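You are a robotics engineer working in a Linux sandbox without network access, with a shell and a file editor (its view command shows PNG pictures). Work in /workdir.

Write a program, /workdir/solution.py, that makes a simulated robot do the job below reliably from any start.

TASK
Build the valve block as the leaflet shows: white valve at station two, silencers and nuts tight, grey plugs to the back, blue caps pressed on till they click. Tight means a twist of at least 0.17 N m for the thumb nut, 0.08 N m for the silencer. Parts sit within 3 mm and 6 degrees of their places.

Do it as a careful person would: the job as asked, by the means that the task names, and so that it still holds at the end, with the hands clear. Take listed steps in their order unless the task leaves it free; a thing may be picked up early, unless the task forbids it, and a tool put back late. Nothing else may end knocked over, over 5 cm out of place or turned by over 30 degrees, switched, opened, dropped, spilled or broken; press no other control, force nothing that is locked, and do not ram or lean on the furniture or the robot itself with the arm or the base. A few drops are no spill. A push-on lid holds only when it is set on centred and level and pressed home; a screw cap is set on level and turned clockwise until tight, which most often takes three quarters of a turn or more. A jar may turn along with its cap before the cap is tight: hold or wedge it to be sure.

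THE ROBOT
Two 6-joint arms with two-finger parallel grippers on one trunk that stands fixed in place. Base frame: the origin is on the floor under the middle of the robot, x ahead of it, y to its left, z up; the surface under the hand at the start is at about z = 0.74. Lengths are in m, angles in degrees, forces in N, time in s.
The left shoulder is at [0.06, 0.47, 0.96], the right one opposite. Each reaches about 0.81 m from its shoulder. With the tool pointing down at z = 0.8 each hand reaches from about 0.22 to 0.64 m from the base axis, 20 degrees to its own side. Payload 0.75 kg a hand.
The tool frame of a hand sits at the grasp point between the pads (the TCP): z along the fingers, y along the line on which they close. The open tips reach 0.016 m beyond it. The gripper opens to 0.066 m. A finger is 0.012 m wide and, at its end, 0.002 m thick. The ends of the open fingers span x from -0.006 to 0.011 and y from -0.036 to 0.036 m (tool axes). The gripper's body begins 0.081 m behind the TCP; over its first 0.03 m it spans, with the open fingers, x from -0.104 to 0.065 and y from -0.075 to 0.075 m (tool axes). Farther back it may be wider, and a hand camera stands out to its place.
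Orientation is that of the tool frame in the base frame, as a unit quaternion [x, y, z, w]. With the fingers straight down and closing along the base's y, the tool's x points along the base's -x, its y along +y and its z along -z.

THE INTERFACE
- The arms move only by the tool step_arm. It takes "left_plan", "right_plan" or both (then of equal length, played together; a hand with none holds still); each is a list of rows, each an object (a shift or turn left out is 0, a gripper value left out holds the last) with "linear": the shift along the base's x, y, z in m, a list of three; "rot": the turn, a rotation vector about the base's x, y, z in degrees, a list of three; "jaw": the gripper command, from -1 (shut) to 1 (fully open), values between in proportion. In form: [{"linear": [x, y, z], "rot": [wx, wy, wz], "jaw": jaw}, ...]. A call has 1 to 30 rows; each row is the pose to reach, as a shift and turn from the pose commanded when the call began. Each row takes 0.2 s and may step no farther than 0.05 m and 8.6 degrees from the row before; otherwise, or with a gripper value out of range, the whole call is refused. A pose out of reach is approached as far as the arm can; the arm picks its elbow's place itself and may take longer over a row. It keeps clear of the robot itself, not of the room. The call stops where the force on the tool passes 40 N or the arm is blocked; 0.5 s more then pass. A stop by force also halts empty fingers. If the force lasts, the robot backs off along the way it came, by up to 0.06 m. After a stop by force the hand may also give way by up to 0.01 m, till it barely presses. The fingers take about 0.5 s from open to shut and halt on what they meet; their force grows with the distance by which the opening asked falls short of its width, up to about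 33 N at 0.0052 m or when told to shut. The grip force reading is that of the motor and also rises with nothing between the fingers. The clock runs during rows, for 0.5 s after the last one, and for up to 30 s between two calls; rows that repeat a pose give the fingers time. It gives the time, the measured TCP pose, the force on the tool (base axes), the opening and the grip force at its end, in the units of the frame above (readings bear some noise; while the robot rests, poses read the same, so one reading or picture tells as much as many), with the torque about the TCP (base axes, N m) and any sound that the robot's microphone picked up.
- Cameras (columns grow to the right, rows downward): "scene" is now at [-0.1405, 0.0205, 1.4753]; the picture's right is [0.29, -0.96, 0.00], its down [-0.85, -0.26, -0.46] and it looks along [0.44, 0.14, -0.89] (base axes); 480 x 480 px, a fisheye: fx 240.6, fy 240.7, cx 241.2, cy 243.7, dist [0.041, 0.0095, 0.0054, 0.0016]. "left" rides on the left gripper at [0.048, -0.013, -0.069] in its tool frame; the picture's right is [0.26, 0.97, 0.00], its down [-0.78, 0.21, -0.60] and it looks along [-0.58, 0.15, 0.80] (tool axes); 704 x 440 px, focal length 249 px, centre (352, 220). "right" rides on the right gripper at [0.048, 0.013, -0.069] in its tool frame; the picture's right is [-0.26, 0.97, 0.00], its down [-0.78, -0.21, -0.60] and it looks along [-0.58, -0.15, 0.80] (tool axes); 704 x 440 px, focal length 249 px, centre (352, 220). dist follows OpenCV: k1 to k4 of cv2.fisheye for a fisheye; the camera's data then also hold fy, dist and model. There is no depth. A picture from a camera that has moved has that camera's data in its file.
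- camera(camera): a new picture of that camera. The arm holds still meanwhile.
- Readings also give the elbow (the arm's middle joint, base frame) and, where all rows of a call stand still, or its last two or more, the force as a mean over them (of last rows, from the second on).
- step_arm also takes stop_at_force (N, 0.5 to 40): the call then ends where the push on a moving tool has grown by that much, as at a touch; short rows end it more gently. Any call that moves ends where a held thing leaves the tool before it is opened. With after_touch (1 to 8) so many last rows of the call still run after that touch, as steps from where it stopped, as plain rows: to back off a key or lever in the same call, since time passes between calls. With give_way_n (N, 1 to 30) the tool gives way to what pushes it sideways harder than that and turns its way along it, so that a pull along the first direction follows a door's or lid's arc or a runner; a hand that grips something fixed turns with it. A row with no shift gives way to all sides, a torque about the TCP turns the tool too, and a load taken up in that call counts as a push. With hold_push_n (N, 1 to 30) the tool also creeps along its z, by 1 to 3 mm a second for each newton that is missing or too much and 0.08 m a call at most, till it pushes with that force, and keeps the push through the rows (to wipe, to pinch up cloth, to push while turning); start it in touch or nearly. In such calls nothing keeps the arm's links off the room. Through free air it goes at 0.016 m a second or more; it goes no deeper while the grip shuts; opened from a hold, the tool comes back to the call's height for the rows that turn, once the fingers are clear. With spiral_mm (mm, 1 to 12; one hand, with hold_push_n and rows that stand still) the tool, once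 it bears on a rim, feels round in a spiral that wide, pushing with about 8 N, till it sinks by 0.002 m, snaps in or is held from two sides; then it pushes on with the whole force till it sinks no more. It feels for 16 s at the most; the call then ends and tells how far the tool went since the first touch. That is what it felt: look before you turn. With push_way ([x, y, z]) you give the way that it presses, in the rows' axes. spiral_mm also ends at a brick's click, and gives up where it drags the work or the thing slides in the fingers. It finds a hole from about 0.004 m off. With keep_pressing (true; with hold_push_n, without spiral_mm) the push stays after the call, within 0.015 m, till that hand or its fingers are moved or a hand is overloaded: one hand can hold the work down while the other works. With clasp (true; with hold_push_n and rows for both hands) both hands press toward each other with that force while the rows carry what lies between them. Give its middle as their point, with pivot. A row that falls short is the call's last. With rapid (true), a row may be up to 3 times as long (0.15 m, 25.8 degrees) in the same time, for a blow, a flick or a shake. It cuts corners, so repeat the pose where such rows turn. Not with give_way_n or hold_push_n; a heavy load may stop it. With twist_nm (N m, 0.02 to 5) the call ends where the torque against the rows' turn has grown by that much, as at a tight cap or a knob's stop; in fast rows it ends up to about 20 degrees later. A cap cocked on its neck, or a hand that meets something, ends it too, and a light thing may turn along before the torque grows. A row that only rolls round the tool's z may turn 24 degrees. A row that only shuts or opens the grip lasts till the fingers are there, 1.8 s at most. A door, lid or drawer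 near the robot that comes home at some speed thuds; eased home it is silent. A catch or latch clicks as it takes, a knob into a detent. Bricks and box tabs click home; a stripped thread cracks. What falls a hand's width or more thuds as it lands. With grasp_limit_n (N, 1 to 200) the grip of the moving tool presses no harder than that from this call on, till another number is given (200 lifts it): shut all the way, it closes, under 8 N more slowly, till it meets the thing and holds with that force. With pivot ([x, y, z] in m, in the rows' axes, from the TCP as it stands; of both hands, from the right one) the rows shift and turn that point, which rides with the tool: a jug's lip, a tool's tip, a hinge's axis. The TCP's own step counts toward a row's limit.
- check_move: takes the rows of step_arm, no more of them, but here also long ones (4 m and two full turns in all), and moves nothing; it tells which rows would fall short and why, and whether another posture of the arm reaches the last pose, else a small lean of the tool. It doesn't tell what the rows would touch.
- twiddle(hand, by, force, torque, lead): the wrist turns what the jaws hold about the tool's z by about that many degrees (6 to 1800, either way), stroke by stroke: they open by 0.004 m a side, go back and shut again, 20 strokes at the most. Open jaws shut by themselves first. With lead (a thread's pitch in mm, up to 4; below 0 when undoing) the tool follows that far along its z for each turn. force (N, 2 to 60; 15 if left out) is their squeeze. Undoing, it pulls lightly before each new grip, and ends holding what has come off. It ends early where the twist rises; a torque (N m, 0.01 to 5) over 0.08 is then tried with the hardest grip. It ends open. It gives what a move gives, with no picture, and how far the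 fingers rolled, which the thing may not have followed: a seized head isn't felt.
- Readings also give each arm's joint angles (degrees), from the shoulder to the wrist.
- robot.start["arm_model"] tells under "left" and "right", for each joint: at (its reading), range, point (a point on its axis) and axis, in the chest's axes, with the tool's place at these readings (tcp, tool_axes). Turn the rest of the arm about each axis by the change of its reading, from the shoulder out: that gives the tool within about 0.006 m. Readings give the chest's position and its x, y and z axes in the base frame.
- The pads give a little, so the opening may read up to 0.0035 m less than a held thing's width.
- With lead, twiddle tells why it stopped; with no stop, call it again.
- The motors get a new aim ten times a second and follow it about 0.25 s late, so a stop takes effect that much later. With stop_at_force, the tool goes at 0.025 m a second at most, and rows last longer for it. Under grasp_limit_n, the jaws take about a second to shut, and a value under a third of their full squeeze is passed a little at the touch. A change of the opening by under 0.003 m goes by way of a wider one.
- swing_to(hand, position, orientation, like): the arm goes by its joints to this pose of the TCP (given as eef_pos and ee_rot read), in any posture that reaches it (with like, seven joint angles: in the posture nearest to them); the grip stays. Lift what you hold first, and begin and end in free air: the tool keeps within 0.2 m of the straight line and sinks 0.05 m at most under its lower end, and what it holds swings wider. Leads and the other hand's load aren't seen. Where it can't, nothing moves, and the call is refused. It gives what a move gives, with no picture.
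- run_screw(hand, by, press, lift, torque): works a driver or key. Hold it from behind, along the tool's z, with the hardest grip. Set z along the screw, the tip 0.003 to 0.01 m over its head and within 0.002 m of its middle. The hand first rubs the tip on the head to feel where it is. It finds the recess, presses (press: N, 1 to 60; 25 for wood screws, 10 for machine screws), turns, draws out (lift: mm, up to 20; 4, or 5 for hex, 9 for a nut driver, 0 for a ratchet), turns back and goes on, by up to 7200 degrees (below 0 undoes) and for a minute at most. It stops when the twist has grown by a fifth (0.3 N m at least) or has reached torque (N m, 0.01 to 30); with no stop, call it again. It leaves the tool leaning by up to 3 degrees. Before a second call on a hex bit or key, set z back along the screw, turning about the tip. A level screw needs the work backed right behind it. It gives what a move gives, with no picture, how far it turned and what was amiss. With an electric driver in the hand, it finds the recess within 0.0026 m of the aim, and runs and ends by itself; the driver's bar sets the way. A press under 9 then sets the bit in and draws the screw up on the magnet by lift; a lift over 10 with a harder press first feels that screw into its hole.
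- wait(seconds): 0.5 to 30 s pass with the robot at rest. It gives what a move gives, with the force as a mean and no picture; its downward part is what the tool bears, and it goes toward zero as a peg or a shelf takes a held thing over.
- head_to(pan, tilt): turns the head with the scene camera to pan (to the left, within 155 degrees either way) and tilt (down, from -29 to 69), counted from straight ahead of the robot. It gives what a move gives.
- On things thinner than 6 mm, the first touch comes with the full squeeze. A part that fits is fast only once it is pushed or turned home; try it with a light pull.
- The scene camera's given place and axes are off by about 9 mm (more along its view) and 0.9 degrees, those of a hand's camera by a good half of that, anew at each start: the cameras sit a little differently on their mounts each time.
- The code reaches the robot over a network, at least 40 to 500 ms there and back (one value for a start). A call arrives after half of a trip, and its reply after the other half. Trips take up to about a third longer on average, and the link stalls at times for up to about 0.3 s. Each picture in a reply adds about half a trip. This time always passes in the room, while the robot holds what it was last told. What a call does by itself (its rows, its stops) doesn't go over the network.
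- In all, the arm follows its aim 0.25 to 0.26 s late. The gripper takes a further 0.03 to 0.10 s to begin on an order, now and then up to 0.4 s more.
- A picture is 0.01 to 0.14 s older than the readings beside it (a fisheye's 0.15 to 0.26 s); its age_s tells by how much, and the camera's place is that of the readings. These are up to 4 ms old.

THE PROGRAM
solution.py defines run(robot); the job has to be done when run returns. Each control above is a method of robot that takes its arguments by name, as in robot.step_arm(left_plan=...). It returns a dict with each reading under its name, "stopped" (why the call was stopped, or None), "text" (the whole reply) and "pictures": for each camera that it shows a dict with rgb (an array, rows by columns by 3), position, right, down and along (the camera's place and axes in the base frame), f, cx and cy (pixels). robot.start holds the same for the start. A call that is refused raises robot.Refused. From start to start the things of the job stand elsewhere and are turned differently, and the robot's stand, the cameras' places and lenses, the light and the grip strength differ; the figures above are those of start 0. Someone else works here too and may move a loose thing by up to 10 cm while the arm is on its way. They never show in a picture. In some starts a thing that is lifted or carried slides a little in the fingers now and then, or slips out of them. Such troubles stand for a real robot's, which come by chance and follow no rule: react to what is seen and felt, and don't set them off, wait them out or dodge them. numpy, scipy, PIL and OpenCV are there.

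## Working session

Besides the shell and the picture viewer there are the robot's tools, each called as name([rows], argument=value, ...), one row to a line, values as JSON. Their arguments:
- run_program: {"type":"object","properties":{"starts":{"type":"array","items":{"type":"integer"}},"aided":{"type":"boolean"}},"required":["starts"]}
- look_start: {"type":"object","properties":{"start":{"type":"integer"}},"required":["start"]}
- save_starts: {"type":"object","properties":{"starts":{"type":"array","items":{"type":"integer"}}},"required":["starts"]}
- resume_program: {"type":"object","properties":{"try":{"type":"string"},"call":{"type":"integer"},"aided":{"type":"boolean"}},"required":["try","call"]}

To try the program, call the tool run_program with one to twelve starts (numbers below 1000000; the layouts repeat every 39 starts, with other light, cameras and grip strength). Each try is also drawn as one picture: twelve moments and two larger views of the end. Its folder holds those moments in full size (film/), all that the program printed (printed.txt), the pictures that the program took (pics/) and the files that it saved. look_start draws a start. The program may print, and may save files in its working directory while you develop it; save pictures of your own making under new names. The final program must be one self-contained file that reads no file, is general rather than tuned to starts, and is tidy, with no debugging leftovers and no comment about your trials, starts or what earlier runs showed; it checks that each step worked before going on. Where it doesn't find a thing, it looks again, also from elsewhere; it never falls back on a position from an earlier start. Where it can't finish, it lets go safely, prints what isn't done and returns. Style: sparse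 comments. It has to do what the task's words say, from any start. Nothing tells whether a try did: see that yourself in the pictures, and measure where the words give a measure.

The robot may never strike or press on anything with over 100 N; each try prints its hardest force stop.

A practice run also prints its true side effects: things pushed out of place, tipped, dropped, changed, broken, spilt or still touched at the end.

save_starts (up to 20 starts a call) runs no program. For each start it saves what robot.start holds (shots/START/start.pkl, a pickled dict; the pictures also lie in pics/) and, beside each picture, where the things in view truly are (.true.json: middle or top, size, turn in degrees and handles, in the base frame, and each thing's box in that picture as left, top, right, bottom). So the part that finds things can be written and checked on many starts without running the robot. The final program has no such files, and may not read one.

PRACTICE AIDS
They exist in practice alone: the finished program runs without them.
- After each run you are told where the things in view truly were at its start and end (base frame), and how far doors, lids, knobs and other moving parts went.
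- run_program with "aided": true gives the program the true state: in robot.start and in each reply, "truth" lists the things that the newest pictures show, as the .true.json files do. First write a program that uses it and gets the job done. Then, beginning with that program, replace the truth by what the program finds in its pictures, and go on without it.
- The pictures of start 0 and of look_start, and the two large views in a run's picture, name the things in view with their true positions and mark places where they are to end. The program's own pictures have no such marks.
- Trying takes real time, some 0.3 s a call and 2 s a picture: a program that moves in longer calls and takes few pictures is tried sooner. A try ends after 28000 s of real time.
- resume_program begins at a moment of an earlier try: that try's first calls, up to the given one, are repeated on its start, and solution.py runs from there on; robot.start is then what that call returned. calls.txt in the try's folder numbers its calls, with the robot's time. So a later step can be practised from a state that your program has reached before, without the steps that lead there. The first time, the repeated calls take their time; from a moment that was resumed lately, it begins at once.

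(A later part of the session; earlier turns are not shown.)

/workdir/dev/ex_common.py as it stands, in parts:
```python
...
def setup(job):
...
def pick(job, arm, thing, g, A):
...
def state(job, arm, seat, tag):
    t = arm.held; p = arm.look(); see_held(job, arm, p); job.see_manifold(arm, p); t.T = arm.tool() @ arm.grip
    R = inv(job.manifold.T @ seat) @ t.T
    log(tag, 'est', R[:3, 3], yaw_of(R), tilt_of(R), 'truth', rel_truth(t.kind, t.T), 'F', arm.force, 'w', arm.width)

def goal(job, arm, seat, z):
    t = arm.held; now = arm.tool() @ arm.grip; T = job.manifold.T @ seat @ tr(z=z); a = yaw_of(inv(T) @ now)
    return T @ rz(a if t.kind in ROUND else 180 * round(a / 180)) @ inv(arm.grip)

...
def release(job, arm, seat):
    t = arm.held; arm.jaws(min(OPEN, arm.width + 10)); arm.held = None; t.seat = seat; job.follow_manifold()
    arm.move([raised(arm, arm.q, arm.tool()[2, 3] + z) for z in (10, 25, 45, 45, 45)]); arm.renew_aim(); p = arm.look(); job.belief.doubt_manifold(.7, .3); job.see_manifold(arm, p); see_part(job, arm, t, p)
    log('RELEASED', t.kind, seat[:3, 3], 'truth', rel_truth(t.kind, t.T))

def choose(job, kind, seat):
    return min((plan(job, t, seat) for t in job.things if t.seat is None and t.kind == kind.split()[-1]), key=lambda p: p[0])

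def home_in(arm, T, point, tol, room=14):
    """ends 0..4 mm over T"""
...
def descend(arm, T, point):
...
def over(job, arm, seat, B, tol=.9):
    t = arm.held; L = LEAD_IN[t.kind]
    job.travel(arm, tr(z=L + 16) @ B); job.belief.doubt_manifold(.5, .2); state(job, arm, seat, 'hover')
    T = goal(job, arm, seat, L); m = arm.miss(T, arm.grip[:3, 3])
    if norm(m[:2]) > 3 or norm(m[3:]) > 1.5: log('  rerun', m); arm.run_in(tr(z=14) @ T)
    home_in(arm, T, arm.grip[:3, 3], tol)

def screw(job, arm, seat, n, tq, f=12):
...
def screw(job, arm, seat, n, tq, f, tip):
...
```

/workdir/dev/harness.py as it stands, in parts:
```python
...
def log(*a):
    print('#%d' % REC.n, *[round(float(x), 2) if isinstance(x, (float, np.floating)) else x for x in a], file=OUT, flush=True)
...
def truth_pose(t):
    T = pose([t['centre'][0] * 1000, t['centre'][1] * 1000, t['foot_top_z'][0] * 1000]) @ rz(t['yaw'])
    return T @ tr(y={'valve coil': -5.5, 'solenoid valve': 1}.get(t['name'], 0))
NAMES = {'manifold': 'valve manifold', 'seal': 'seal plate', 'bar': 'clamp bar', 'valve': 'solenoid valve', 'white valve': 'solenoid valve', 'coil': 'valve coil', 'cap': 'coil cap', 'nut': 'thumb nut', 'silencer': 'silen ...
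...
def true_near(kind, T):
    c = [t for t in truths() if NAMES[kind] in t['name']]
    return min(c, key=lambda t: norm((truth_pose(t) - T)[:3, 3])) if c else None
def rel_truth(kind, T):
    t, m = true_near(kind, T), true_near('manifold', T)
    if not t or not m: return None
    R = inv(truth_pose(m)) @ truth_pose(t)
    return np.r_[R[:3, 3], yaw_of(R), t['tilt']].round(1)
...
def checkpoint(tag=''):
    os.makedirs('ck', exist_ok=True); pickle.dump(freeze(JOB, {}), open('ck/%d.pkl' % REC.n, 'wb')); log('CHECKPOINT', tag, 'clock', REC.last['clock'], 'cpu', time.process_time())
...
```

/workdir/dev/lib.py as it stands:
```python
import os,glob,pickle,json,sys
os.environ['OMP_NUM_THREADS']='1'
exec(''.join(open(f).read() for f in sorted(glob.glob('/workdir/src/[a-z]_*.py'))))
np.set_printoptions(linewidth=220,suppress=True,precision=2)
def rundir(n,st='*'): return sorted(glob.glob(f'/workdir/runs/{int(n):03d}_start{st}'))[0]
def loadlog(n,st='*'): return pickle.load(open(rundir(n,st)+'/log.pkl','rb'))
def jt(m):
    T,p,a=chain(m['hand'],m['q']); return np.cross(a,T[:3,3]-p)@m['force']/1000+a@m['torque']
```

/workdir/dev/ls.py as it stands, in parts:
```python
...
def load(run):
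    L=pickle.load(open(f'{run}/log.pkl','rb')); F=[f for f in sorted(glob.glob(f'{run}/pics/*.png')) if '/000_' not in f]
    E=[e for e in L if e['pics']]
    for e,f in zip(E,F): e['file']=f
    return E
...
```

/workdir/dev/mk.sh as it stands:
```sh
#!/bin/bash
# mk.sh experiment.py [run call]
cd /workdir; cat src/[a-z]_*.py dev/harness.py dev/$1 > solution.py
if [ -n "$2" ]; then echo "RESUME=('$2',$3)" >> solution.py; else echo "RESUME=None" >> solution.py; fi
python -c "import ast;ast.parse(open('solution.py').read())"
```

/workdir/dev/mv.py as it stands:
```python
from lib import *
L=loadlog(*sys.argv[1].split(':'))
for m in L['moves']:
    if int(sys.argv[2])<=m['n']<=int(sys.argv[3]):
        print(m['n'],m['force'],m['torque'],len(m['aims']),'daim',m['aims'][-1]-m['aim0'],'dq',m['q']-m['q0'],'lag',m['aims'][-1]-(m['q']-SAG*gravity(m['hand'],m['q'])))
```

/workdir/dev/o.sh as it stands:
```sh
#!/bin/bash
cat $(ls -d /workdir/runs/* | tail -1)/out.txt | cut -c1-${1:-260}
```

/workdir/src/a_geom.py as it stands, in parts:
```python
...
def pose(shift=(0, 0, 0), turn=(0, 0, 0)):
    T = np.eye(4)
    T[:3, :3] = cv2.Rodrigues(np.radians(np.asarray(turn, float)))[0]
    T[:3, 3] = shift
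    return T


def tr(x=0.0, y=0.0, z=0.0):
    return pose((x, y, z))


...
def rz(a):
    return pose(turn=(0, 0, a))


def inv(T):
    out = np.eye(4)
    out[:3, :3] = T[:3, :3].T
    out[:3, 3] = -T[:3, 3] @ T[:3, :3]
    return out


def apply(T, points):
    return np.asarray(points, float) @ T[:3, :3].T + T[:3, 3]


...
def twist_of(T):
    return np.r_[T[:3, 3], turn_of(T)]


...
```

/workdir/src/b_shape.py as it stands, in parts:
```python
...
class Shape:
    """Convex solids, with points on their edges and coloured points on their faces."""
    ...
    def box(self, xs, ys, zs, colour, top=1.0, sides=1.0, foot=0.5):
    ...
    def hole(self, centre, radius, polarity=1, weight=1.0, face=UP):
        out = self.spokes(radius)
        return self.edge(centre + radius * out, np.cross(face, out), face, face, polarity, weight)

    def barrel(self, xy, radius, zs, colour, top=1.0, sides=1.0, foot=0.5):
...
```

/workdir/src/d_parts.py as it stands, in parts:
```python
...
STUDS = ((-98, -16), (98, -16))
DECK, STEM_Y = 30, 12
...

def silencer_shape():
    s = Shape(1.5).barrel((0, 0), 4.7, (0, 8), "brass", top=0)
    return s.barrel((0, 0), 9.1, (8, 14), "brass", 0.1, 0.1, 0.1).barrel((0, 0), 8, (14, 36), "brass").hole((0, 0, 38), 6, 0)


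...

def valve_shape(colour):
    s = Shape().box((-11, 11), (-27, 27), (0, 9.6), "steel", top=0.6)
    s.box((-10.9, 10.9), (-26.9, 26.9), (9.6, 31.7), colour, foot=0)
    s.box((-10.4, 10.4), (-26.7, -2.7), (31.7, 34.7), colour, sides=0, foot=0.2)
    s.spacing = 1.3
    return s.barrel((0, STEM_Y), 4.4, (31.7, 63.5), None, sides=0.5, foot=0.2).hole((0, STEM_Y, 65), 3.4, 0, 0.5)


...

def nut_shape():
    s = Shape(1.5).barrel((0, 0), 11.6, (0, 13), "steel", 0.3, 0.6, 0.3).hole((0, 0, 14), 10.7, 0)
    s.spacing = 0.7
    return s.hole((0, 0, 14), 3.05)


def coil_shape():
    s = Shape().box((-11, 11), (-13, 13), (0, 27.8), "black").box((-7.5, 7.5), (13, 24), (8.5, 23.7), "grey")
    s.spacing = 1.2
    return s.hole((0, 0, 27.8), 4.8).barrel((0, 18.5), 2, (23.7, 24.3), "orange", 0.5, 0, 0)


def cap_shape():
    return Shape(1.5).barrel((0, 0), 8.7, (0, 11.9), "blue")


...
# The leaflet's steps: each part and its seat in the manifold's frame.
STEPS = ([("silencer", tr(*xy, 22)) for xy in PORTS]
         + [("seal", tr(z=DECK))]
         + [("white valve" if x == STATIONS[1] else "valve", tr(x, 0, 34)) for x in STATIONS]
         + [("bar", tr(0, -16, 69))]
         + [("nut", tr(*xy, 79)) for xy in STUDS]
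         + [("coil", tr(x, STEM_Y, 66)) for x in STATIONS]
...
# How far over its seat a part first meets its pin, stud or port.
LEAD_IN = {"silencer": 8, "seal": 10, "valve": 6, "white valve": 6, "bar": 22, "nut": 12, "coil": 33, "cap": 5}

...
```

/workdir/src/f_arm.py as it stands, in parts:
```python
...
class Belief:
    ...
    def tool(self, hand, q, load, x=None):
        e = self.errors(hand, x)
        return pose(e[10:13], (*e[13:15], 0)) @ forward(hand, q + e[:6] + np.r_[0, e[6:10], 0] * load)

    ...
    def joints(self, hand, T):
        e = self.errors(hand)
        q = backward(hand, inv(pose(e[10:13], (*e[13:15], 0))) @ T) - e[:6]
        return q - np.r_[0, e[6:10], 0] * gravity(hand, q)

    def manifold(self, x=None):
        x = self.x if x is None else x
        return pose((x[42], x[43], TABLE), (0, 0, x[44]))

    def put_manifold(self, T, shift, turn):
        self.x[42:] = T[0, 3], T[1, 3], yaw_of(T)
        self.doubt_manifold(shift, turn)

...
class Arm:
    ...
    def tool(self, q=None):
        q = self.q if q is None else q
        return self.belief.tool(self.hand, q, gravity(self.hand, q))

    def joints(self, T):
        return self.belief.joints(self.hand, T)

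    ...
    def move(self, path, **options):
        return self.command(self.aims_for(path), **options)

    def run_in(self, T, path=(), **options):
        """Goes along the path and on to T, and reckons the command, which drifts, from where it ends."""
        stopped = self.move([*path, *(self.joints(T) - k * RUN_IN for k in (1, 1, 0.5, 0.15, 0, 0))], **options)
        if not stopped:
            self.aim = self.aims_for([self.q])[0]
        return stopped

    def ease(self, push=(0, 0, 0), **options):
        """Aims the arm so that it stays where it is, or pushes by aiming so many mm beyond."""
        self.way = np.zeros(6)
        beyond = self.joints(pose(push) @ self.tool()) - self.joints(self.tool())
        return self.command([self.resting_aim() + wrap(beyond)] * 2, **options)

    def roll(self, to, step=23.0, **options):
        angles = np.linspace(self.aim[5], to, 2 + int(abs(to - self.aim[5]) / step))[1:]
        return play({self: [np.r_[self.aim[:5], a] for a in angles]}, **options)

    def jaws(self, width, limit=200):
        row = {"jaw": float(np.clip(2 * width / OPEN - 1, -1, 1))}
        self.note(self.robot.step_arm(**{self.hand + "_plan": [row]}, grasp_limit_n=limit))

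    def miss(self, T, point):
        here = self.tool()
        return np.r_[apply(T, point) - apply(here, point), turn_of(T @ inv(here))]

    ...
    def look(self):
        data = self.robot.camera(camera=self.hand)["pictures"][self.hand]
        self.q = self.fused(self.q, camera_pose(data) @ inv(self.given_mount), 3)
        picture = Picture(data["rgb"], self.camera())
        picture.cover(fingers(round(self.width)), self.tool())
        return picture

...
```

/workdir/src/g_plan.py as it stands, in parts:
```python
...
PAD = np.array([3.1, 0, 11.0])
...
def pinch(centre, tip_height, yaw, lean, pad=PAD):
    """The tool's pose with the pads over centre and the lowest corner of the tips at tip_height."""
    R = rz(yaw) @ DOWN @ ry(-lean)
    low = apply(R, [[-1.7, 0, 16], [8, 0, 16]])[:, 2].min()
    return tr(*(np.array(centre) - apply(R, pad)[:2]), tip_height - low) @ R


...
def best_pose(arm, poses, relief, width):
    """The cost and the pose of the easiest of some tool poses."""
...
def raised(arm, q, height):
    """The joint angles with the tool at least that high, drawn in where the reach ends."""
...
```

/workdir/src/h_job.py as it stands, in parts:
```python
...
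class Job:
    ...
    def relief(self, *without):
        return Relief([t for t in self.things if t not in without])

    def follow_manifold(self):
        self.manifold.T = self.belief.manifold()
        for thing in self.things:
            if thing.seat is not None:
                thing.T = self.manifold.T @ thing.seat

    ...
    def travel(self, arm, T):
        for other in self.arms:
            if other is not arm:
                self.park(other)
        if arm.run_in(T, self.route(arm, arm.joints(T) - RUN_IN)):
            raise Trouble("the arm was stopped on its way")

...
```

View /tmp/a.png

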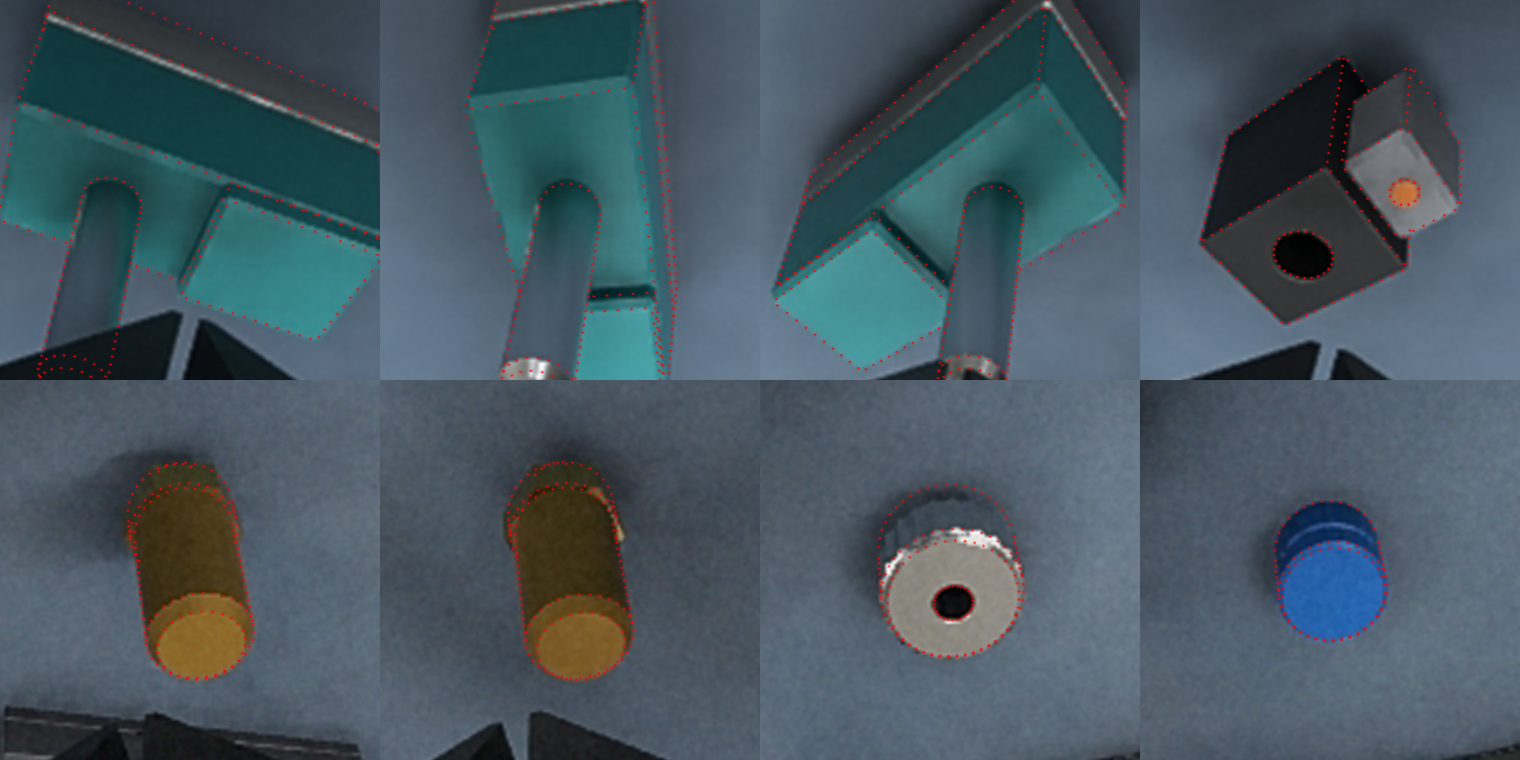

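```bash
cd /workdir && python - <<'EOF'
import re
p='src/d_parts.py'; s=open(p).read()
def sub(name, body):
    global s
    s=re.sub(r'def %s\(.*?\n\n\n'%name, lambda m: body.strip()+'\n\n\n', s, count=1, flags=re.S)
sub('silencer_shape','''
def silencer_shape():
    s = Shape(1.5).barrel((0, 0), 4.7, (0, 7), "brass", top=0).barrel((0, 0), 9, (7, 12), "brass", 0.1, 0.1, 0.1)
    return s.barrel((0, 0), 8.05, (12, 36), "brass").hole((0, 0, 38), 6.5, 0)''')
sub('valve_shape','''
def valve_shape(colour):
    s = Shape().box((-10.9, 10.9), (-27.8, 27.8), (0, 9.7), "steel", top=0.6)
    s.box((-10.85, 10.85), (-27.7, 27.7), (9.7, 31.1), colour, foot=0)
    s.box((-10.6, 10.6), (-27.6, -3), (31.8, 34.5), colour, sides=0, foot=0.2)
    s.spacing = 1.3
    return s.barrel((0, STEM_Y), 4.4, (32, 63.4), None, sides=0.5, foot=0.2).hole((0, STEM_Y, 65), 3.5, 0, 0.5)''')
sub('nut_shape','''
def nut_shape():
    s = Shape(1.5).barrel((0, 0), 11.65, (1, 12.6), "steel", 0.3, 0.6, 0.3).hole((0, 0, 14), 10.7, 0)
    s.spacing = 0.7
    return s.hole((0, 0, 14), 3.15)''')
sub('coil_shape','''
def coil_shape():
    s = Shape().box((-11, 11), (-13, 13), (0, 27.8), "black").box((-8, 8), (13, 24.2), (9.2, 23.8), "grey")
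    s.spacing = 1.2
    return s.hole((0, 0, 27.8), 4.85).barrel((0, 19.1), 2.2, (23.8, 25.5), "orange", 0.5, 0, 0)''')
sub('cap_shape','''
def cap_shape():
    return Shape(1.5).barrel((0, 0), 8.9, (0.5, 11.2), "blue", top=0.5).hole((0, 0, 12), 8.35, 0)''')
s=s.replace('tr(*xy, 22)','tr(*xy, 23)').replace('"silencer": 8,','"silencer": 7,')
open(p,'w').write(s)
p='dev/harness.py'; s=open(p).read(); s=s.replace(", 'solenoid valve': 1}","}"); open(p,'w').write(s)
EOF
cat > dev/ex1.py <<'EOF'
exec(open('/workdir/dev/ex_common.py').read())
def main(job):
    for kind, seat in [STEPS[7], STEPS[10], STEPS[14]]:
        c, arm, g, A, B, thing = choose(job, kind, seat)
        pick(job, arm, thing, g, A)
        for k in range(3):
            over(job, arm, seat, B); h = descend(arm, goal(job, arm, seat, 0), arm.grip[:3, 3])
            state(job, arm, seat, 'down')
            if h < 3.5: break
        if kind == 'cap':
            checkpoint('cap')
            for z in (15, 20, 25): arm.ease((0, 0, -z)); state(job, arm, seat, 'press')
        arm.ease(); release(job, arm, seat); checkpoint(kind)
    kind, seat = STEPS[9]
    c, arm, g, A, B, thing = choose(job, kind, seat)
    pick(job, arm, thing, g, A)
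    B = B @ rz(-160 - arm.joints(B)[5])
    over(job, arm, seat, B); checkpoint('over'); h = descend(arm, goal(job, arm, seat, 0), arm.grip[:3, 3])
    state(job, arm, seat, 'down'); checkpoint('down')
    screw(job, arm, seat, 12, 0.08, 200, 6)
EOF
dev/mk.sh ex1.py 022_start8 124
```

```text
(no output)
```

resume_program(try="022_start8", call=124, aided=true)

```text
start 8: the program ran to its end; ended at 293 s after 48 calls; force stops 0; side effects: none; picture: runs/024_start8/film.png
truly, at the start (base frame, m): valve manifold middle [0.412, -0.042, 0.785], turned -92.0 degrees; seal plate middle [0.53, -0.37, 0.757], turned -86.0 degrees; clamp bar middle [0.46, -0.375, 0.76], turned -86.0 degrees; solenoid valve middle [0.498, 0.251, 0.772], turned 105.0 degrees; valve coil middle [0.485, 0.175, 0.754], turned -140.0 degrees; solenoid valve middle [0.526, 0.091, 0.772], turned 73.0 degrees; valve coil middle [0.414, 0.352, 0.754], turned 113.0 degrees; solenoid valve middle [0.351, 0.255, 0.772], turned 174.0 degrees; valve coil middle [0.277, 0.354, 0.754], turned 50.0 degrees; solenoid valve middle [0.594, 0.364, 0.772], turned 6.0 degrees; valve coil middle [0.662, 0.242, 0.754], turned -177.0 degrees; coil cap middle [0.293, 0.127, 0.746], turned -172.0 degrees; coil cap middle [0.247, -0.035, 0.746], turned 103.0 degrees; coil cap middle [0.27, -0.072, 0.746], turned 100.0 degrees; coil cap middle [0.306, -0.041, 0.746], turned 92.0 degrees; thumb nut middle [0.299, -0.13, 0.747], turned -33.0 degrees
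truly, at the end (base frame, m): valve manifold middle [0.412, -0.042, 0.785], turned -92.0 degrees; seal plate middle [0.529, -0.37, 0.757], turned -86.0 degrees; clamp bar middle [0.396, -0.041, 0.813], turned 88.0 degrees; solenoid valve middle [0.498, 0.251, 0.772], turned 105.0 degrees; valve coil middle [0.485, 0.175, 0.754], turned -140.0 degrees; solenoid valve middle [0.526, 0.091, 0.772], turned 73.0 degrees; valve coil middle [0.414, 0.352, 0.754], turned 113.0 degrees; solenoid valve middle [0.414, 0.017, 0.804], turned -92.0 degrees; valve coil middle [0.281, 0.329, 0.751], turned 117.0 degrees; solenoid valve middle [0.413, -0.023, 0.804], turned -92.0 degrees; valve coil middle [0.662, 0.242, 0.754], turned -177.0 degrees; coil cap middle [0.293, 0.127, 0.746], turned -172.0 degrees; silencer middle [0.382, -0.266, 0.766], turned 60.0 degrees; ribbed rest middle [0.505, -0.372, 0.747], turned -86.0 degrees; silencer holder middle [0.37, -0.288, 0.747], turned -120.0 degrees
Traceback (most recent call last):
  File "solution.py", line 976, in run
    main(JOB)
    ~~~~^^^^^
  File "solution.py", line 987, in main
    over(job, arm, seat, B); h = descend(arm, goal(job, arm, seat, 0), arm.grip[:3, 3])
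    ~~~~^^^^^^^^^^^^^^^^^^^
  File "<string>", line 120, in over
  File "solution.py", line 842, in travel
    raise Trouble("the arm was stopped on its way")
<run_path>.Trouble: the arm was stopped on its way
```

```bash
cd /workdir && dev/o.sh 190 | grep -v -e ' part ' -e lifted
```

```text
#124 PICK bar right lean 0 w 16 [ 15.54  31.14 104.62  -5.4   45.61 -79.98]
#135 shut 15.2 [ 2.81  1.17  1.86  0.4  -0.39  0.08]
#137 held bar 0.83 50 [ 0.   -2.72 -0.15 -0.32 -0.48 -0.18]
#140 held bar 0.91 50 [-0.   -0.03 -0.55 -0.86  0.47  0.14]
#140 hover est [ 1.92 -0.77 37.84] 180.0 0.86 truth [  1.6 -17.  107.  180.    1. ] F [2.2 2.  2.3] w 15.2
#143   AGAIN [  0.8   1.9 -15.8] [ 1.2  1.3 -6.6] [ 1.   1.  -3.4] [ 1.3  1.4 -0.6]
#147   home [ -0.   -0.2 -14. ] [-0.1 -0.5 -8.1] [-0.2 -0.5 -4.7] [ 0.7  0.3 -1. ]
#153   down [ 0.4  0.2 19.8  6.1] [ 0.8 -0.3 13.1  3.1] [ 0.3 -0.3  7.5  3.3] [ 0.5 -0.6  1.   3.2] [-0.1 -0.9 -1.7  2.1] [ 0.3 -0.4 -2.2 11.2]
#154 held bar 0.94 51 [-0.   -0.07  0.32 -0.72  0.09 -0.03]
#154 down est [ 0.1  -0.03 -1.61] 179.82 1.04 truth [ -0.4 -16.   68.  180.    0. ] F [ 2.2  2.2 11.2] w 15.2
#159 RELEASED bar [  0. -16.  69.] truth [ -0.4 -16.   68.  180.    0. ]
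#159 CHECKPOINT bar clock 270.1 cpu 2.35
#159 PICK coil left lean -8 w 22 [-30.38  16.86 135.21   4.23  36.47  10.05]
#169 shut 21.1 [ 0.03 -0.04 -0.47  0.39 -0.21 -0.19]
#171 held coil 0.12 92 [ 1.91 -0.52  0.15  0.32  0.19 -0.35]
#172    >> step_arm stopped in row 1 (left hand): the held thing left the tool; the commanded pose is now the measured one ['stopped in row 1 (left hand): the held thing left the tool; the c
#172 Traceback (most recent call last):
  File "solution.py", line 976, in run
    main(JOB)
    ~~~~^^^^^
  File "solution.py", line 987, in main
    over(job, arm, seat, B); h = descend(arm, goal(job, arm, seat, 0), arm.grip[:3, 3])
    ~~~~^^^^^^^^^^^^^^^^^^^
  File "<string>", line 120, in over
  File "solution.py", line 842, in travel
    raise Trouble("the arm was stopped on its way")
<run_path>.Trouble: the arm was stopped on its way
```

```bash
cd /workdir/dev && python show.py 24 2 1.6 168 171 crop=150,20,560,300 && ./o.sh | grep -A8 'PICK coil'; python - <<'EOF'
from lib import *
L=loadlog(24)
for e in L['log']:
    if e['n']>=168: print(e['n'],e['name'],[e['r'].get(k) for k in ('clock','left_gripper_width','left_grasp_force','left_contact_force')],[(t['centre'],t['tilt']) for t in e['r']['truth'] if t['name']=='valve coil' and t['centre'][0]<.3])
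EOF
```

```text
#159 PICK coil left lean -8 w 22 [-30.38  16.86 135.21   4.23  36.47  10.05]
#163 part coil 0.76 148 [ 2.02 -0.23 -0.   -0.01  0.02  0.62]
#168 part coil 0.7 150 [-0.14  0.17  0.2   0.02  0.02 -0.44]
#169 shut 21.1 [ 0.03 -0.04 -0.47  0.39 -0.21 -0.19]
#171 held coil 0.12 92 [ 1.91 -0.52  0.15  0.32  0.19 -0.35]
#171 lifted 0.0
#172    >> step_arm stopped in row 1 (left hand): the held thing left the tool; the commanded pose is now the measured one ['stopped in row 1 (left hand): the held thing left the tool; the commanded pose is now the measured one']
#172 Traceback (most recent call last):
  File "solution.py", line 976, in run
168 camera [None, None, None, None] [([0.277, 0.354, 0.754], 0)]
169 step_arm [289.7, 0.0211, 22.7, [-0.7, -1.0, 3.1]] [([0.277, 0.354, 0.754], 0)]
170 step_arm [291.4, 0.0, 16.0, [-1.0, 1.1, -7.7]] [([0.281, 0.329, 0.751], 90)]
171 camera [None, None, None, None] [([0.281, 0.329, 0.751], 90)]
172 step_arm [292.8, 0.0, 16.7, [-1.5, 1.5, 2.5]] [([0.281, 0.329, 0.751], 90)]
```

View /tmp/a.png

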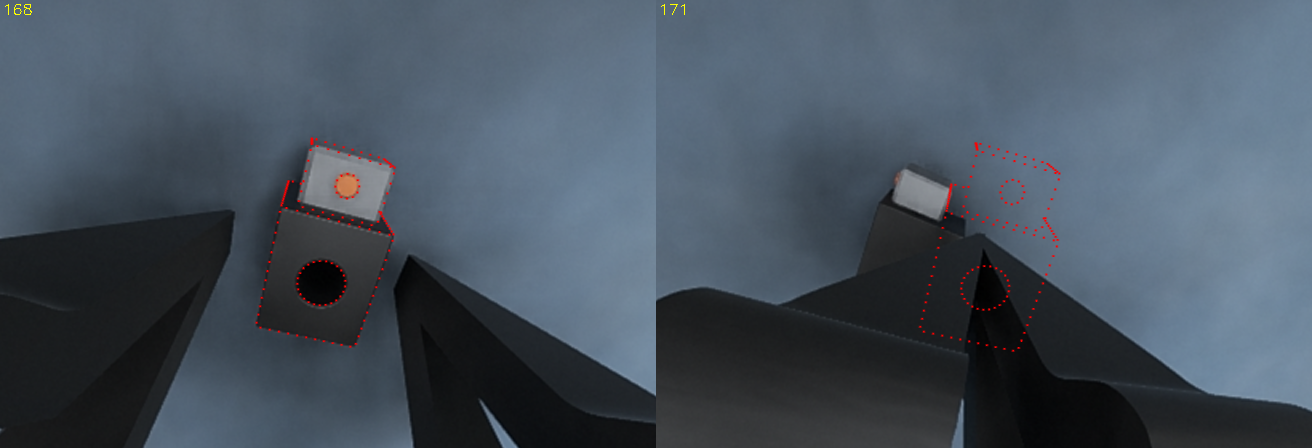

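```bash
cd /workdir && cat > dev/ex1.py <<'EOF'
exec(open('/workdir/dev/ex_common.py').read())
def slide(job, arm, stud, d):
    p = apply(job.manifold.T, (*stud, 0)); rel = job.relief(job.manifold)
    c, A = min((best_pose(arm, [pose(p) @ pinch((0, 0), 52, a, lean) for a in (90, 270)], rel, 30) for lean in (0, 8, -8)), key=lambda c: c[0])
    arm.jaws(34); job.travel(arm, tr(z=45) @ A); arm.run_in(tr(z=12) @ A); home_in(arm, A, PAD, 2); arm.jaws(0); log('post', arm.width); arm.ease()
    T = arm.tool(); arm.move([arm.joints(pose(np.r_[d, 0] * s) @ T) for s in np.r_[np.linspace(.1, 1, 10), 1]]); log('slid', arm.miss(pose(np.r_[d, 0]) @ T, PAD), arm.force, arm.width)
    arm.ease(); arm.jaws(30); arm.move([raised(arm, arm.q, arm.tool()[2, 3] + z) for z in (10, 25, 45, 70, 70)]); arm.look()
    M = truth_pose(true_near('manifold', T)); log('moved', twist_of(inv(job.manifold.T) @ M)); job.belief.put_manifold(M, 1, .5); job.follow_manifold()
def main(job):
    setup(job)
    for kind, seat in [STEPS[2], STEPS[3], STEPS[7], STEPS[10], STEPS[14]]:
        c, arm, g, A, B, thing = choose(job, kind, seat)
        pick(job, arm, thing, g, A)
        for k in range(3):
            over(job, arm, seat, B); h = descend(arm, goal(job, arm, seat, 0), arm.grip[:3, 3])
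            state(job, arm, seat, 'down')
            if h < 3.5: break
        if kind == 'cap':
            checkpoint('cap')
            for z in (15, 20, 25): arm.ease((0, 0, -z)); state(job, arm, seat, 'press')
        arm.ease(); release(job, arm, seat); checkpoint(kind)
    kind, seat = STEPS[9]
    c, arm, g, A, B, thing = choose(job, kind, seat)
    pick(job, arm, thing, g, A)
    B = B @ rz(-160 - arm.joints(B)[5])
    over(job, arm, seat, B); checkpoint('over'); h = descend(arm, goal(job, arm, seat, 0), arm.grip[:3, 3])
    state(job, arm, seat, 'down'); checkpoint('down')
    screw(job, arm, seat, 12, 0.08, 200, 6)
    for tq, step in ((.12, 23), (.16, 23), (.2, 23), (.25, 23), (.3, 23)):
        arm.jaws(31); arm.roll(-165); arm.jaws(0)
        st = arm.roll(-70, step, twist_nm=tq); log(tq, arm.q[5], arm.torque, arm.width, REC.last[arm.hand + '_grasp_force']); arm.look(); log(rel_truth(kind, thing.T))
    release(job, arm, seat)
    slide(job, arm, STUDS[1], (0, 65))
EOF
dev/mk.sh ex1.py
```

```text
(no output)
```

run_program(starts=[31], aided=true)

```text
start 31: the program ran to its end; ended at 447 s after 279 calls; force stops 0; side effects: none; picture: runs/025_start31/film.png
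truly, at the start (base frame, m): valve manifold middle [0.41, -0.016, 0.785], turned -96.0 degrees; seal plate middle [0.492, -0.345, 0.757], turned -90.0 degrees; clamp bar middle [0.422, -0.345, 0.76], turned -90.0 degrees; solenoid valve middle [0.64, 0.174, 0.772], turned 69.0 degrees; valve coil middle [0.518, -0.039, 0.754], turned 135.0 degrees; solenoid valve middle [0.484, 0.206, 0.772], turned -159.0 degrees; valve coil middle [0.565, 0.203, 0.754], turned 15.0 degrees; solenoid valve middle [0.472, 0.322, 0.772], turned 137.0 degrees; valve coil middle [0.521, 0.121, 0.754], turned -177.0 degrees; solenoid valve middle [0.388, 0.264, 0.772], turned 10.0 degrees; valve coil middle [0.332, 0.255, 0.754], turned -84.0 degrees; silencer middle [0.361, -0.292, 0.759], turned 144.0 degrees; ribbed rest middle [0.467, -0.345, 0.747], turned -90.0 degrees; silencer holder middle [0.262, -0.274, 0.747], turned -114.0 degrees; leaflet middle [0.697, -0.132, 0.873], turned -87.0 degrees
truly, at the end (base frame, m): valve manifold middle [0.415, 0.004, 0.785], turned -94.0 degrees; seal plate middle [0.511, -0.347, 0.757], turned -93.0 degrees; clamp bar middle [0.399, 0.006, 0.813], turned -94.0 degrees; solenoid valve middle [0.64, 0.174, 0.772], turned 69.0 degrees; valve coil middle [0.518, -0.039, 0.754], turned 135.0 degrees; solenoid valve middle [0.419, 0.061, 0.804], turned -94.0 degrees; valve coil middle [0.565, 0.203, 0.754], turned 15.0 degrees; solenoid valve middle [0.472, 0.322, 0.772], turned 137.0 degrees; valve coil middle [0.521, 0.121, 0.754], turned -177.0 degrees; solenoid valve middle [0.388, 0.264, 0.772], turned 10.0 degrees; valve coil middle [0.436, 0.058, 0.816], turned -96.0 degrees; coil cap middle [0.43, 0.057, 0.836], turned 81.0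 degrees; coil cap middle [0.275, 0.001, 0.746], turned 150.0 degrees; coil cap middle [0.279, -0.05, 0.746], turned 90.0 degrees; thumb nut middle [0.337, -0.211, 0.747], turned -72.0 degrees; silencer middle [0.272, -0.251, 0.766], turned 66.0 degrees
```

```bash
cd /workdir && dev/o.sh 170 | sed -n '/setup/,$p' | grep -v -e ' part ' -e lifted -e home -e CHECK -e hover -e held
```

```text
#27 PICK seal right lean 8 w 56 [ 12.49  34.72  98.12  11.7   46.4  -85.43]
#37 shut 0.0 [-0.99 -0.72 -5.18  0.9   0.58  0.02]
#41   rerun [-4.08  0.97 -8.86 -2.61 -1.12  0.6 ]
#48   down [-0.5 -0.3  5.8  2.5] [-0.2  0.2  0.4  3.3] [-0.4 -0.4 -2.7  2.5]
#49 down est [ 1.48 -0.33 -0.99] -0.23 1.97 truth [318.6 135.   15.    3.    0. ] F [1.5 2.6 2.5] w 0.0
#54 RELEASED seal [ 0.  0. 30.] truth [318.6 135.   15.    3.    0. ]
#54 PICK valve left lean -8 w 22 [-32.35  48.21  70.73   1.32  69.44  35.4 ]
#65 shut 21.1 [ 0.95 -1.02  1.62  0.37 -0.04  0.07]
#69 manifold left q 0.7 seen 308 [ 0.96 -0.2   0.78 -0.   -0.16 -0.31]
#75   down [ 0.2 -0.3  2.2  2.4] [-0.1 -0.1  0.7  6.2] [ 0.2 -0.3  0.6 10. ]
#76 down est [ 0.24  0.16 -1.05] 0.08 2.87 truth [-59.4   0.8  32.    1.    2. ] F [ 0.1  0.7 10. ] w 21.1
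#81 RELEASED valve [-60.   0.  34.] truth [-59.3  -0.2  32.    0.    0. ]
#81 PICK bar right lean 8 w 16 [ 14.96  25.66 115.36  13.49  38.05 -85.4 ]
#92 shut 15.2 [ 0.27  1.29 -0.84  1.34  0.34  0.19]
#99   AGAIN [ -1.9  -1.2 -17.3] [ 0.3 -0.5 -8.9] [ 0.6  0.  -4.1] [ 1.5  0.6 -0.2]
#108   down [-0.3  0.7 19.   3.4] [-0.2  0.5 13.4  2.2] [-0.5  0.7  7.8  2.4] [-0.4  0.6  1.5  1.8] [-0.4  0.6 -0.6  3.1] [-0.3  0.6 -0.6  7.5]
#109 down est [-0.71 -0.49 -0.61] 0.08 0.7 truth [  0.8 -17.   68.    0.    1. ] F [-2.1 -2.6  7.5] w 15.2
#114 RELEASED bar [  0. -16.  69.] truth [  0.7 -16.   68.    0.    0. ]
#114 PICK coil left lean 8 w 22 [-40.27  20.75 126.47   9.16  29.72 -56.24]
#125 shut 20.7 [ 1.38 -0.06  0.75  0.64 -1.03  0.18]
#129   rerun [ -0.7    0.95 -14.33  -0.12  -1.65  -0.15]
#140   down [ 0.5 -0.1 30.2  3.7] [ 0.2  1.3 21.7  2.2] [ 0.3 -0.1 16.2  1.6] [ 0.3 -0.3 10.4  3.7] [0.2 1.1 3.7 2.2] [ 0.   0.7 -1.5  1.5] [ 0.1  0.1 -4.3  5.9]
#141 down est [-0.01  0.23 -4.37] -0.12 0.63 truth [-59.1  11.4  62.    0.    1. ] F [ 1.9 -1.7  5.9] w 20.7
#146 RELEASED coil [-60.  12.  66.] truth [-59.1  11.4  62.    0.    0. ]
#146 PICK cap left lean 8 w 17.5 [-56.49  39.08  91.85  -3.16  42.87   0.36]
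#155 shut 17.0 [ 1.16 -0.2   0.43  0.08 -0.33  0.32]
#165   down [-0.5  0.8  1.3  3.1] [-0.3  0.7 -1.8  3.3] [ 0.  -0.1 -2.4  5.5]
#166 down est [-0.13  0.12 -2.23] 179.93 0.27 truth [ -59.6   11.8   91.  -180.     0. ] F [-0.4  0.6  5.5] w 17.0
#167    >> step_arm None ['heard: snap']
#168 press est [ 4.4   3.74 -3.35] 179.72 1.37 truth [-54.9  15.3  90.  179.    5. ] F [ 6.1 -8.3 10.7] w 17.0
#170 press est [ 8.62  7.78 -3.66] 179.53 3.31 truth [-51.2  18.7  88.  178.   10. ] F [ 2.8 -3.8 13.1] w 17.0
#172 press est [12.91 12.6  -4.1 ] 179.24 5.03 truth [-47.8  24.1  88.  175.   16. ] F [ 2.2 -1.6 14.5] w 17.0
#177 RELEASED cap [-60.  12.  94.] truth [-59.6  11.8  90.  176.    0. ]
#177 PICK nut right lean 0 w 24 [66.32 36.18 97.88  0.59 46.64 -0.91]
#186    >> step_arm None ["right hand out of reach, approached as far as the arm can: row 1 (row 1: the arm would meet the robot's body; short by 0.003 m and 0.0 degrees)
#188 shut 22.9 [-1.65 -1.28 -3.09  0.53  1.83 -0.04]
#192   rerun [ -0.94   0.87 -17.01   1.38   1.26  -0.01]
#199   down [ 0.9 -0.4  7.4  3. ] [ 1.1 -0.4  5.9 13.7]
#200 down est [-0.05  0.53  5.44] 167.56 0.8 truth [201.6 -52.2   0.   24.    0. ] F [ 1.3 -0.9 13.7] w 22.9
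#202 stroke 0 [ 0.57  0.73 27.1 ] [ 46.44  33.39  82.66   2.52  64.85 163.8 ] F [1.7 1.3 3.4] T [-0.33  0.05  0.03] 22.9 326.0
#206   back [-2.13  2.41 31.26] truth [201.6 -52.2   0.   24.    0. ] [414.85 -16.02 -95.61]
#210   centred [-0.29 -1.01 22.8 ]
#212 stroke 1 [ 0.68 -0.71 22.18] [ 47.31  33.79  82.96   0.5   64.34 163.5 ] F [0.7 1.2 0. ] T [-0.23  0.16  0.04] 22.6 342.7
#215   back [-0.33 -0.12 23.28] truth [201.6 -52.2   0.   24.    0. ] [414.51 -16.22 -95.71]
#217 stroke 2 [-0.25 -0.1  22.56] [ 47.36  33.76  82.92   0.48  64.23 163.7 ] F [-1.7 -1.4 -2.5] T [ 0.16 -0.05  0.03] 22.6 355.0
#220   back [ 0.09 -0.03 22.64] truth [201.6 -52.2   0.   24.    0. ] [414.64 -16.44 -95.89]
#222 stroke 3 [ 0.1  -0.06 22.05] [ 47.37  33.75  83.05   0.39  64.16 163.5 ] F [ 0.5  1.3 -2.9] T [-0.09 -0.06  0.02] 22.9 365.2
#225   back [ 0.34 -0.08 23.73] truth [200.6 -52.3   0.   24.    0. ] [414.44 -16.37 -95.88]
#227 stroke 4 [ 0.04  0.   22.99] [ 47.34  33.72  82.92   0.52  64.4  163.6 ] F [ 1.9  2.1 -0.2] T [-0.25  0.13  0.01] 22.9 376.6
#230   back [ 0.03  0.36 23.6 ] truth [200.6 -52.3   0.   24.    0. ] [414.34 -16.3  -95.86]
#232 stroke 5 [-0.15  0.21 23.13] [ 47.35  33.74  82.83   0.52  64.45 163.7 ] F [ 3.8  4.2 -0.4] T [-0.3   0.07  0.03] 22.6 386.6
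#235   back [ 0.08  0.71 23.64] truth [200.6 -52.3   0.   24.    0. ] [414.37 -16.33 -95.86]
#237    >> step_arm stopped in row 13 (right hand): the torque grew by the amount asked; the commanded pose is now the measured one ['stopped in row 13 (right hand): the 
#237 stroke 6 [ 0.03  0.53 24.08] [47.42 33.67 82.77  0.21 64.59 62.4 ] F [1.6 1.3 0.6] T [-0.13  0.12 -0.06] 22.6 396.3
#238 [ 98.2 -15.8  78.  152.    0. ]
#242    >> step_arm stopped in row 3 (right hand): the torque grew by the amount asked; the commanded pose is now the measured one ['stopped in row 3 (right hand): the to
#242 0.12 -147.9 [ 0.   -0.09 -0.16] 22.9 32.9
#243 [200.6 -52.3   0.   24.    0. ]
#247    >> step_arm stopped in row 3 (right hand): the torque grew by the amount asked; the commanded pose is now the measured one ['stopped in row 3 (right hand): the to
#247 0.16 -155.6 [-0.09  0.17 -0.21] 22.6 33.3
#248 [200.6 -52.3   0.   24.    0. ]
#252    >> step_arm stopped in row 3 (right hand): the torque grew by the amount asked; the commanded pose is now the measured one ['stopped in row 3 (right hand): the to
#252 0.2 -138.5 [ 0.13  0.02 -0.23] 22.6 32.5
#253 [ 98.2 -15.8  78.  132.    0. ]
#257    >> step_arm stopped in row 3 (right hand): the torque grew by the amount asked; the commanded pose is now the measured one ['stopped in row 3 (right hand): the to
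#257 0.25 -124.0 [-0.18  0.26 -0.26] 22.2 33.1
#258 [ 98.2 -15.8  78.  130.    0. ]
#262    >> step_arm stopped in row 5 (right hand): the torque grew by the amount asked; the commanded pose is now the measured one ['stopped in row 5 (right hand): the to
#262 0.3 -100.9 [-0.15  0.21 -0.12] 20.4 32.8
#263 [200.6 -52.3   0.   24.    0. ]
#267 RELEASED nut [ 98. -16.  79.] truth [200.6 -52.3   0.   24.    0. ]
#273 post 17.0
#275 slid [-10.15  17.82   6.78   2.03  -0.57   2.76] [-13.  -29.2   0.1] 11.8
#279 moved [-20.64  -1.09   0.     0.     0.     1.7 ]
```

```bash
cd /workdir/dev && python show.py 25 2 1 31 36 && ./o.sh | grep -A4 'PICK seal'; python mv.py 25 30 36 | cut -c1-200
```

```text
#27 PICK seal right lean 8 w 56 [ 12.49  34.72  98.12  11.7   46.4  -85.43]
#31 part seal 0.32 282 [-0.68 -0.91  0.27 -0.01  0.05 -0.07]
#36 part seal 0.25 284 [ 0.4   0.72 -0.11 -0.03 -0.01  0.12]
#37 shut 0.0 [-0.99 -0.72 -5.18  0.9   0.58  0.02]
#39 held seal 0.05 109 [ 0.01  2.06 -0.13 -0.1   0.08  0.32]
30 [2.2 0.2 4. ] [0.03 0.28 0.01] 34 daim [ -31.49   -2.37   17.77    9.68  -16.58 -222.02] dq [ -31.48   -2.8    17.74   10.01  -16.28 -222.5 ] lag [-0.05  1.36  0.36 -0.41 -0.45  0.43]
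33 [ 2.5 -0.6  4.1] [-0.04  0.25  0.04] 2 daim [ 0.1   3.38  0.96  0.   -4.13 -0.39] dq [ 0.11  3.85  0.41 -0.2  -3.78  0.3 ] lag [ 0.12  0.69  0.93  0.05 -0.61 -0.44]
34 [2.2 0.2 3.8] [-0.05  0.29  0.04] 2 daim [ 0.11  1.82  0.38  0.   -2.31 -0.36] dq [ 0.18  1.74  0.48  0.09 -2.33 -0.6 ] lag [ 0.05  0.78  0.82 -0.04 -0.59 -0.2 ]
35 [-3.  -1.   9.7] [-0.13  0.04  0.01] 2 daim [ 0.01  1.03  0.07  0.   -1.22 -0.1 ] dq [ 0.02  0.42  0.16 -0.1  -1.07 -0.1 ] lag [ 0.04  1.4   0.74  0.06 -0.73 -0.2 ]
```

View /tmp/a.png

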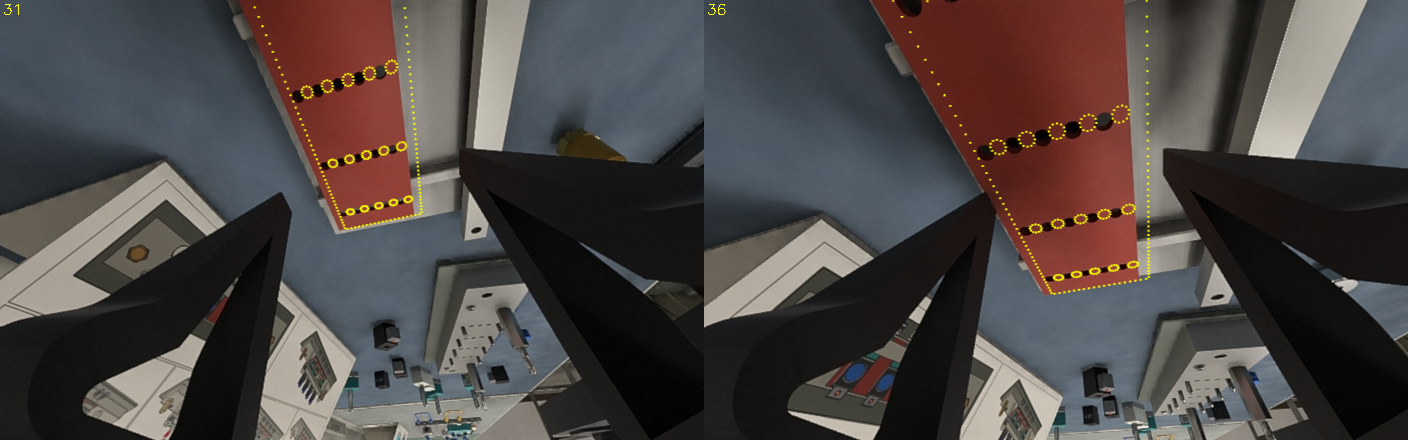

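```bash
cd /workdir/dev && cat top.py | head -8; python - <<'EOF'
from lib import *
S=pickle.load(open('../shots/3/start.pkl','rb')); print({k:v for k,v in S['pictures']['scene'].items() if k!='rgb'})
P=np.array([np.r_[S['left_eef_pos'],S['right_eef_pos']] for S in (pickle.load(open(f'../shots/{i}/start.pkl','rb')) for i in range(39))]); print(P.min(0),P.max(0))
ims=[cv2.imread(f'../shots/{i}/pics/000_scene.png')[30:330,40:440] for i in (3,7,12,17,21,23,29,34,38)]
cv2.imwrite('/tmp/a.png',np.vstack([np.hstack(ims[i:i+3]) for i in (0,3,6)]))
EOF
```

```text
from reach import *
import sys
def sproj(c,P):
    P=apply(inv(campose(c)),P); r=np.hypot(P[...,0],P[...,1]); t=np.arctan2(r,P[...,2]); k=c['dist']; d=t*(1+k[0]*t**2+k[1]*t**4+k[2]*t**6+k[3]*t**8)/r
    return np.stack([c['f']*P[...,0]*d+c['cx'],c['fy']*P[...,1]*d+c['cy']],-1)
if __name__=='__main__':
  ims=[];s=3
  for st in map(int,sys.argv[1:]):
{'position': array([-0.11,  0.02,  1.52]), 'right': array([ 0.24, -0.97,  0.  ]), 'down': array([-0.55, -0.14, -0.83]), 'along': array([ 0.8 ,  0.2 , -0.56]), 'f': 240.6, 'cx': 241.2, 'cy': 243.7, 'fy': 240.7, 'dist': array([0.04, 0.01, 0.01, 0.  ]), 'model': 'fisheye', 'age_s': 0.18}
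[ 0.26  0.03  0.96  0.27 -0.27  0.96] [0.41 0.39 1.09 0.43 0.02 1.08]
```

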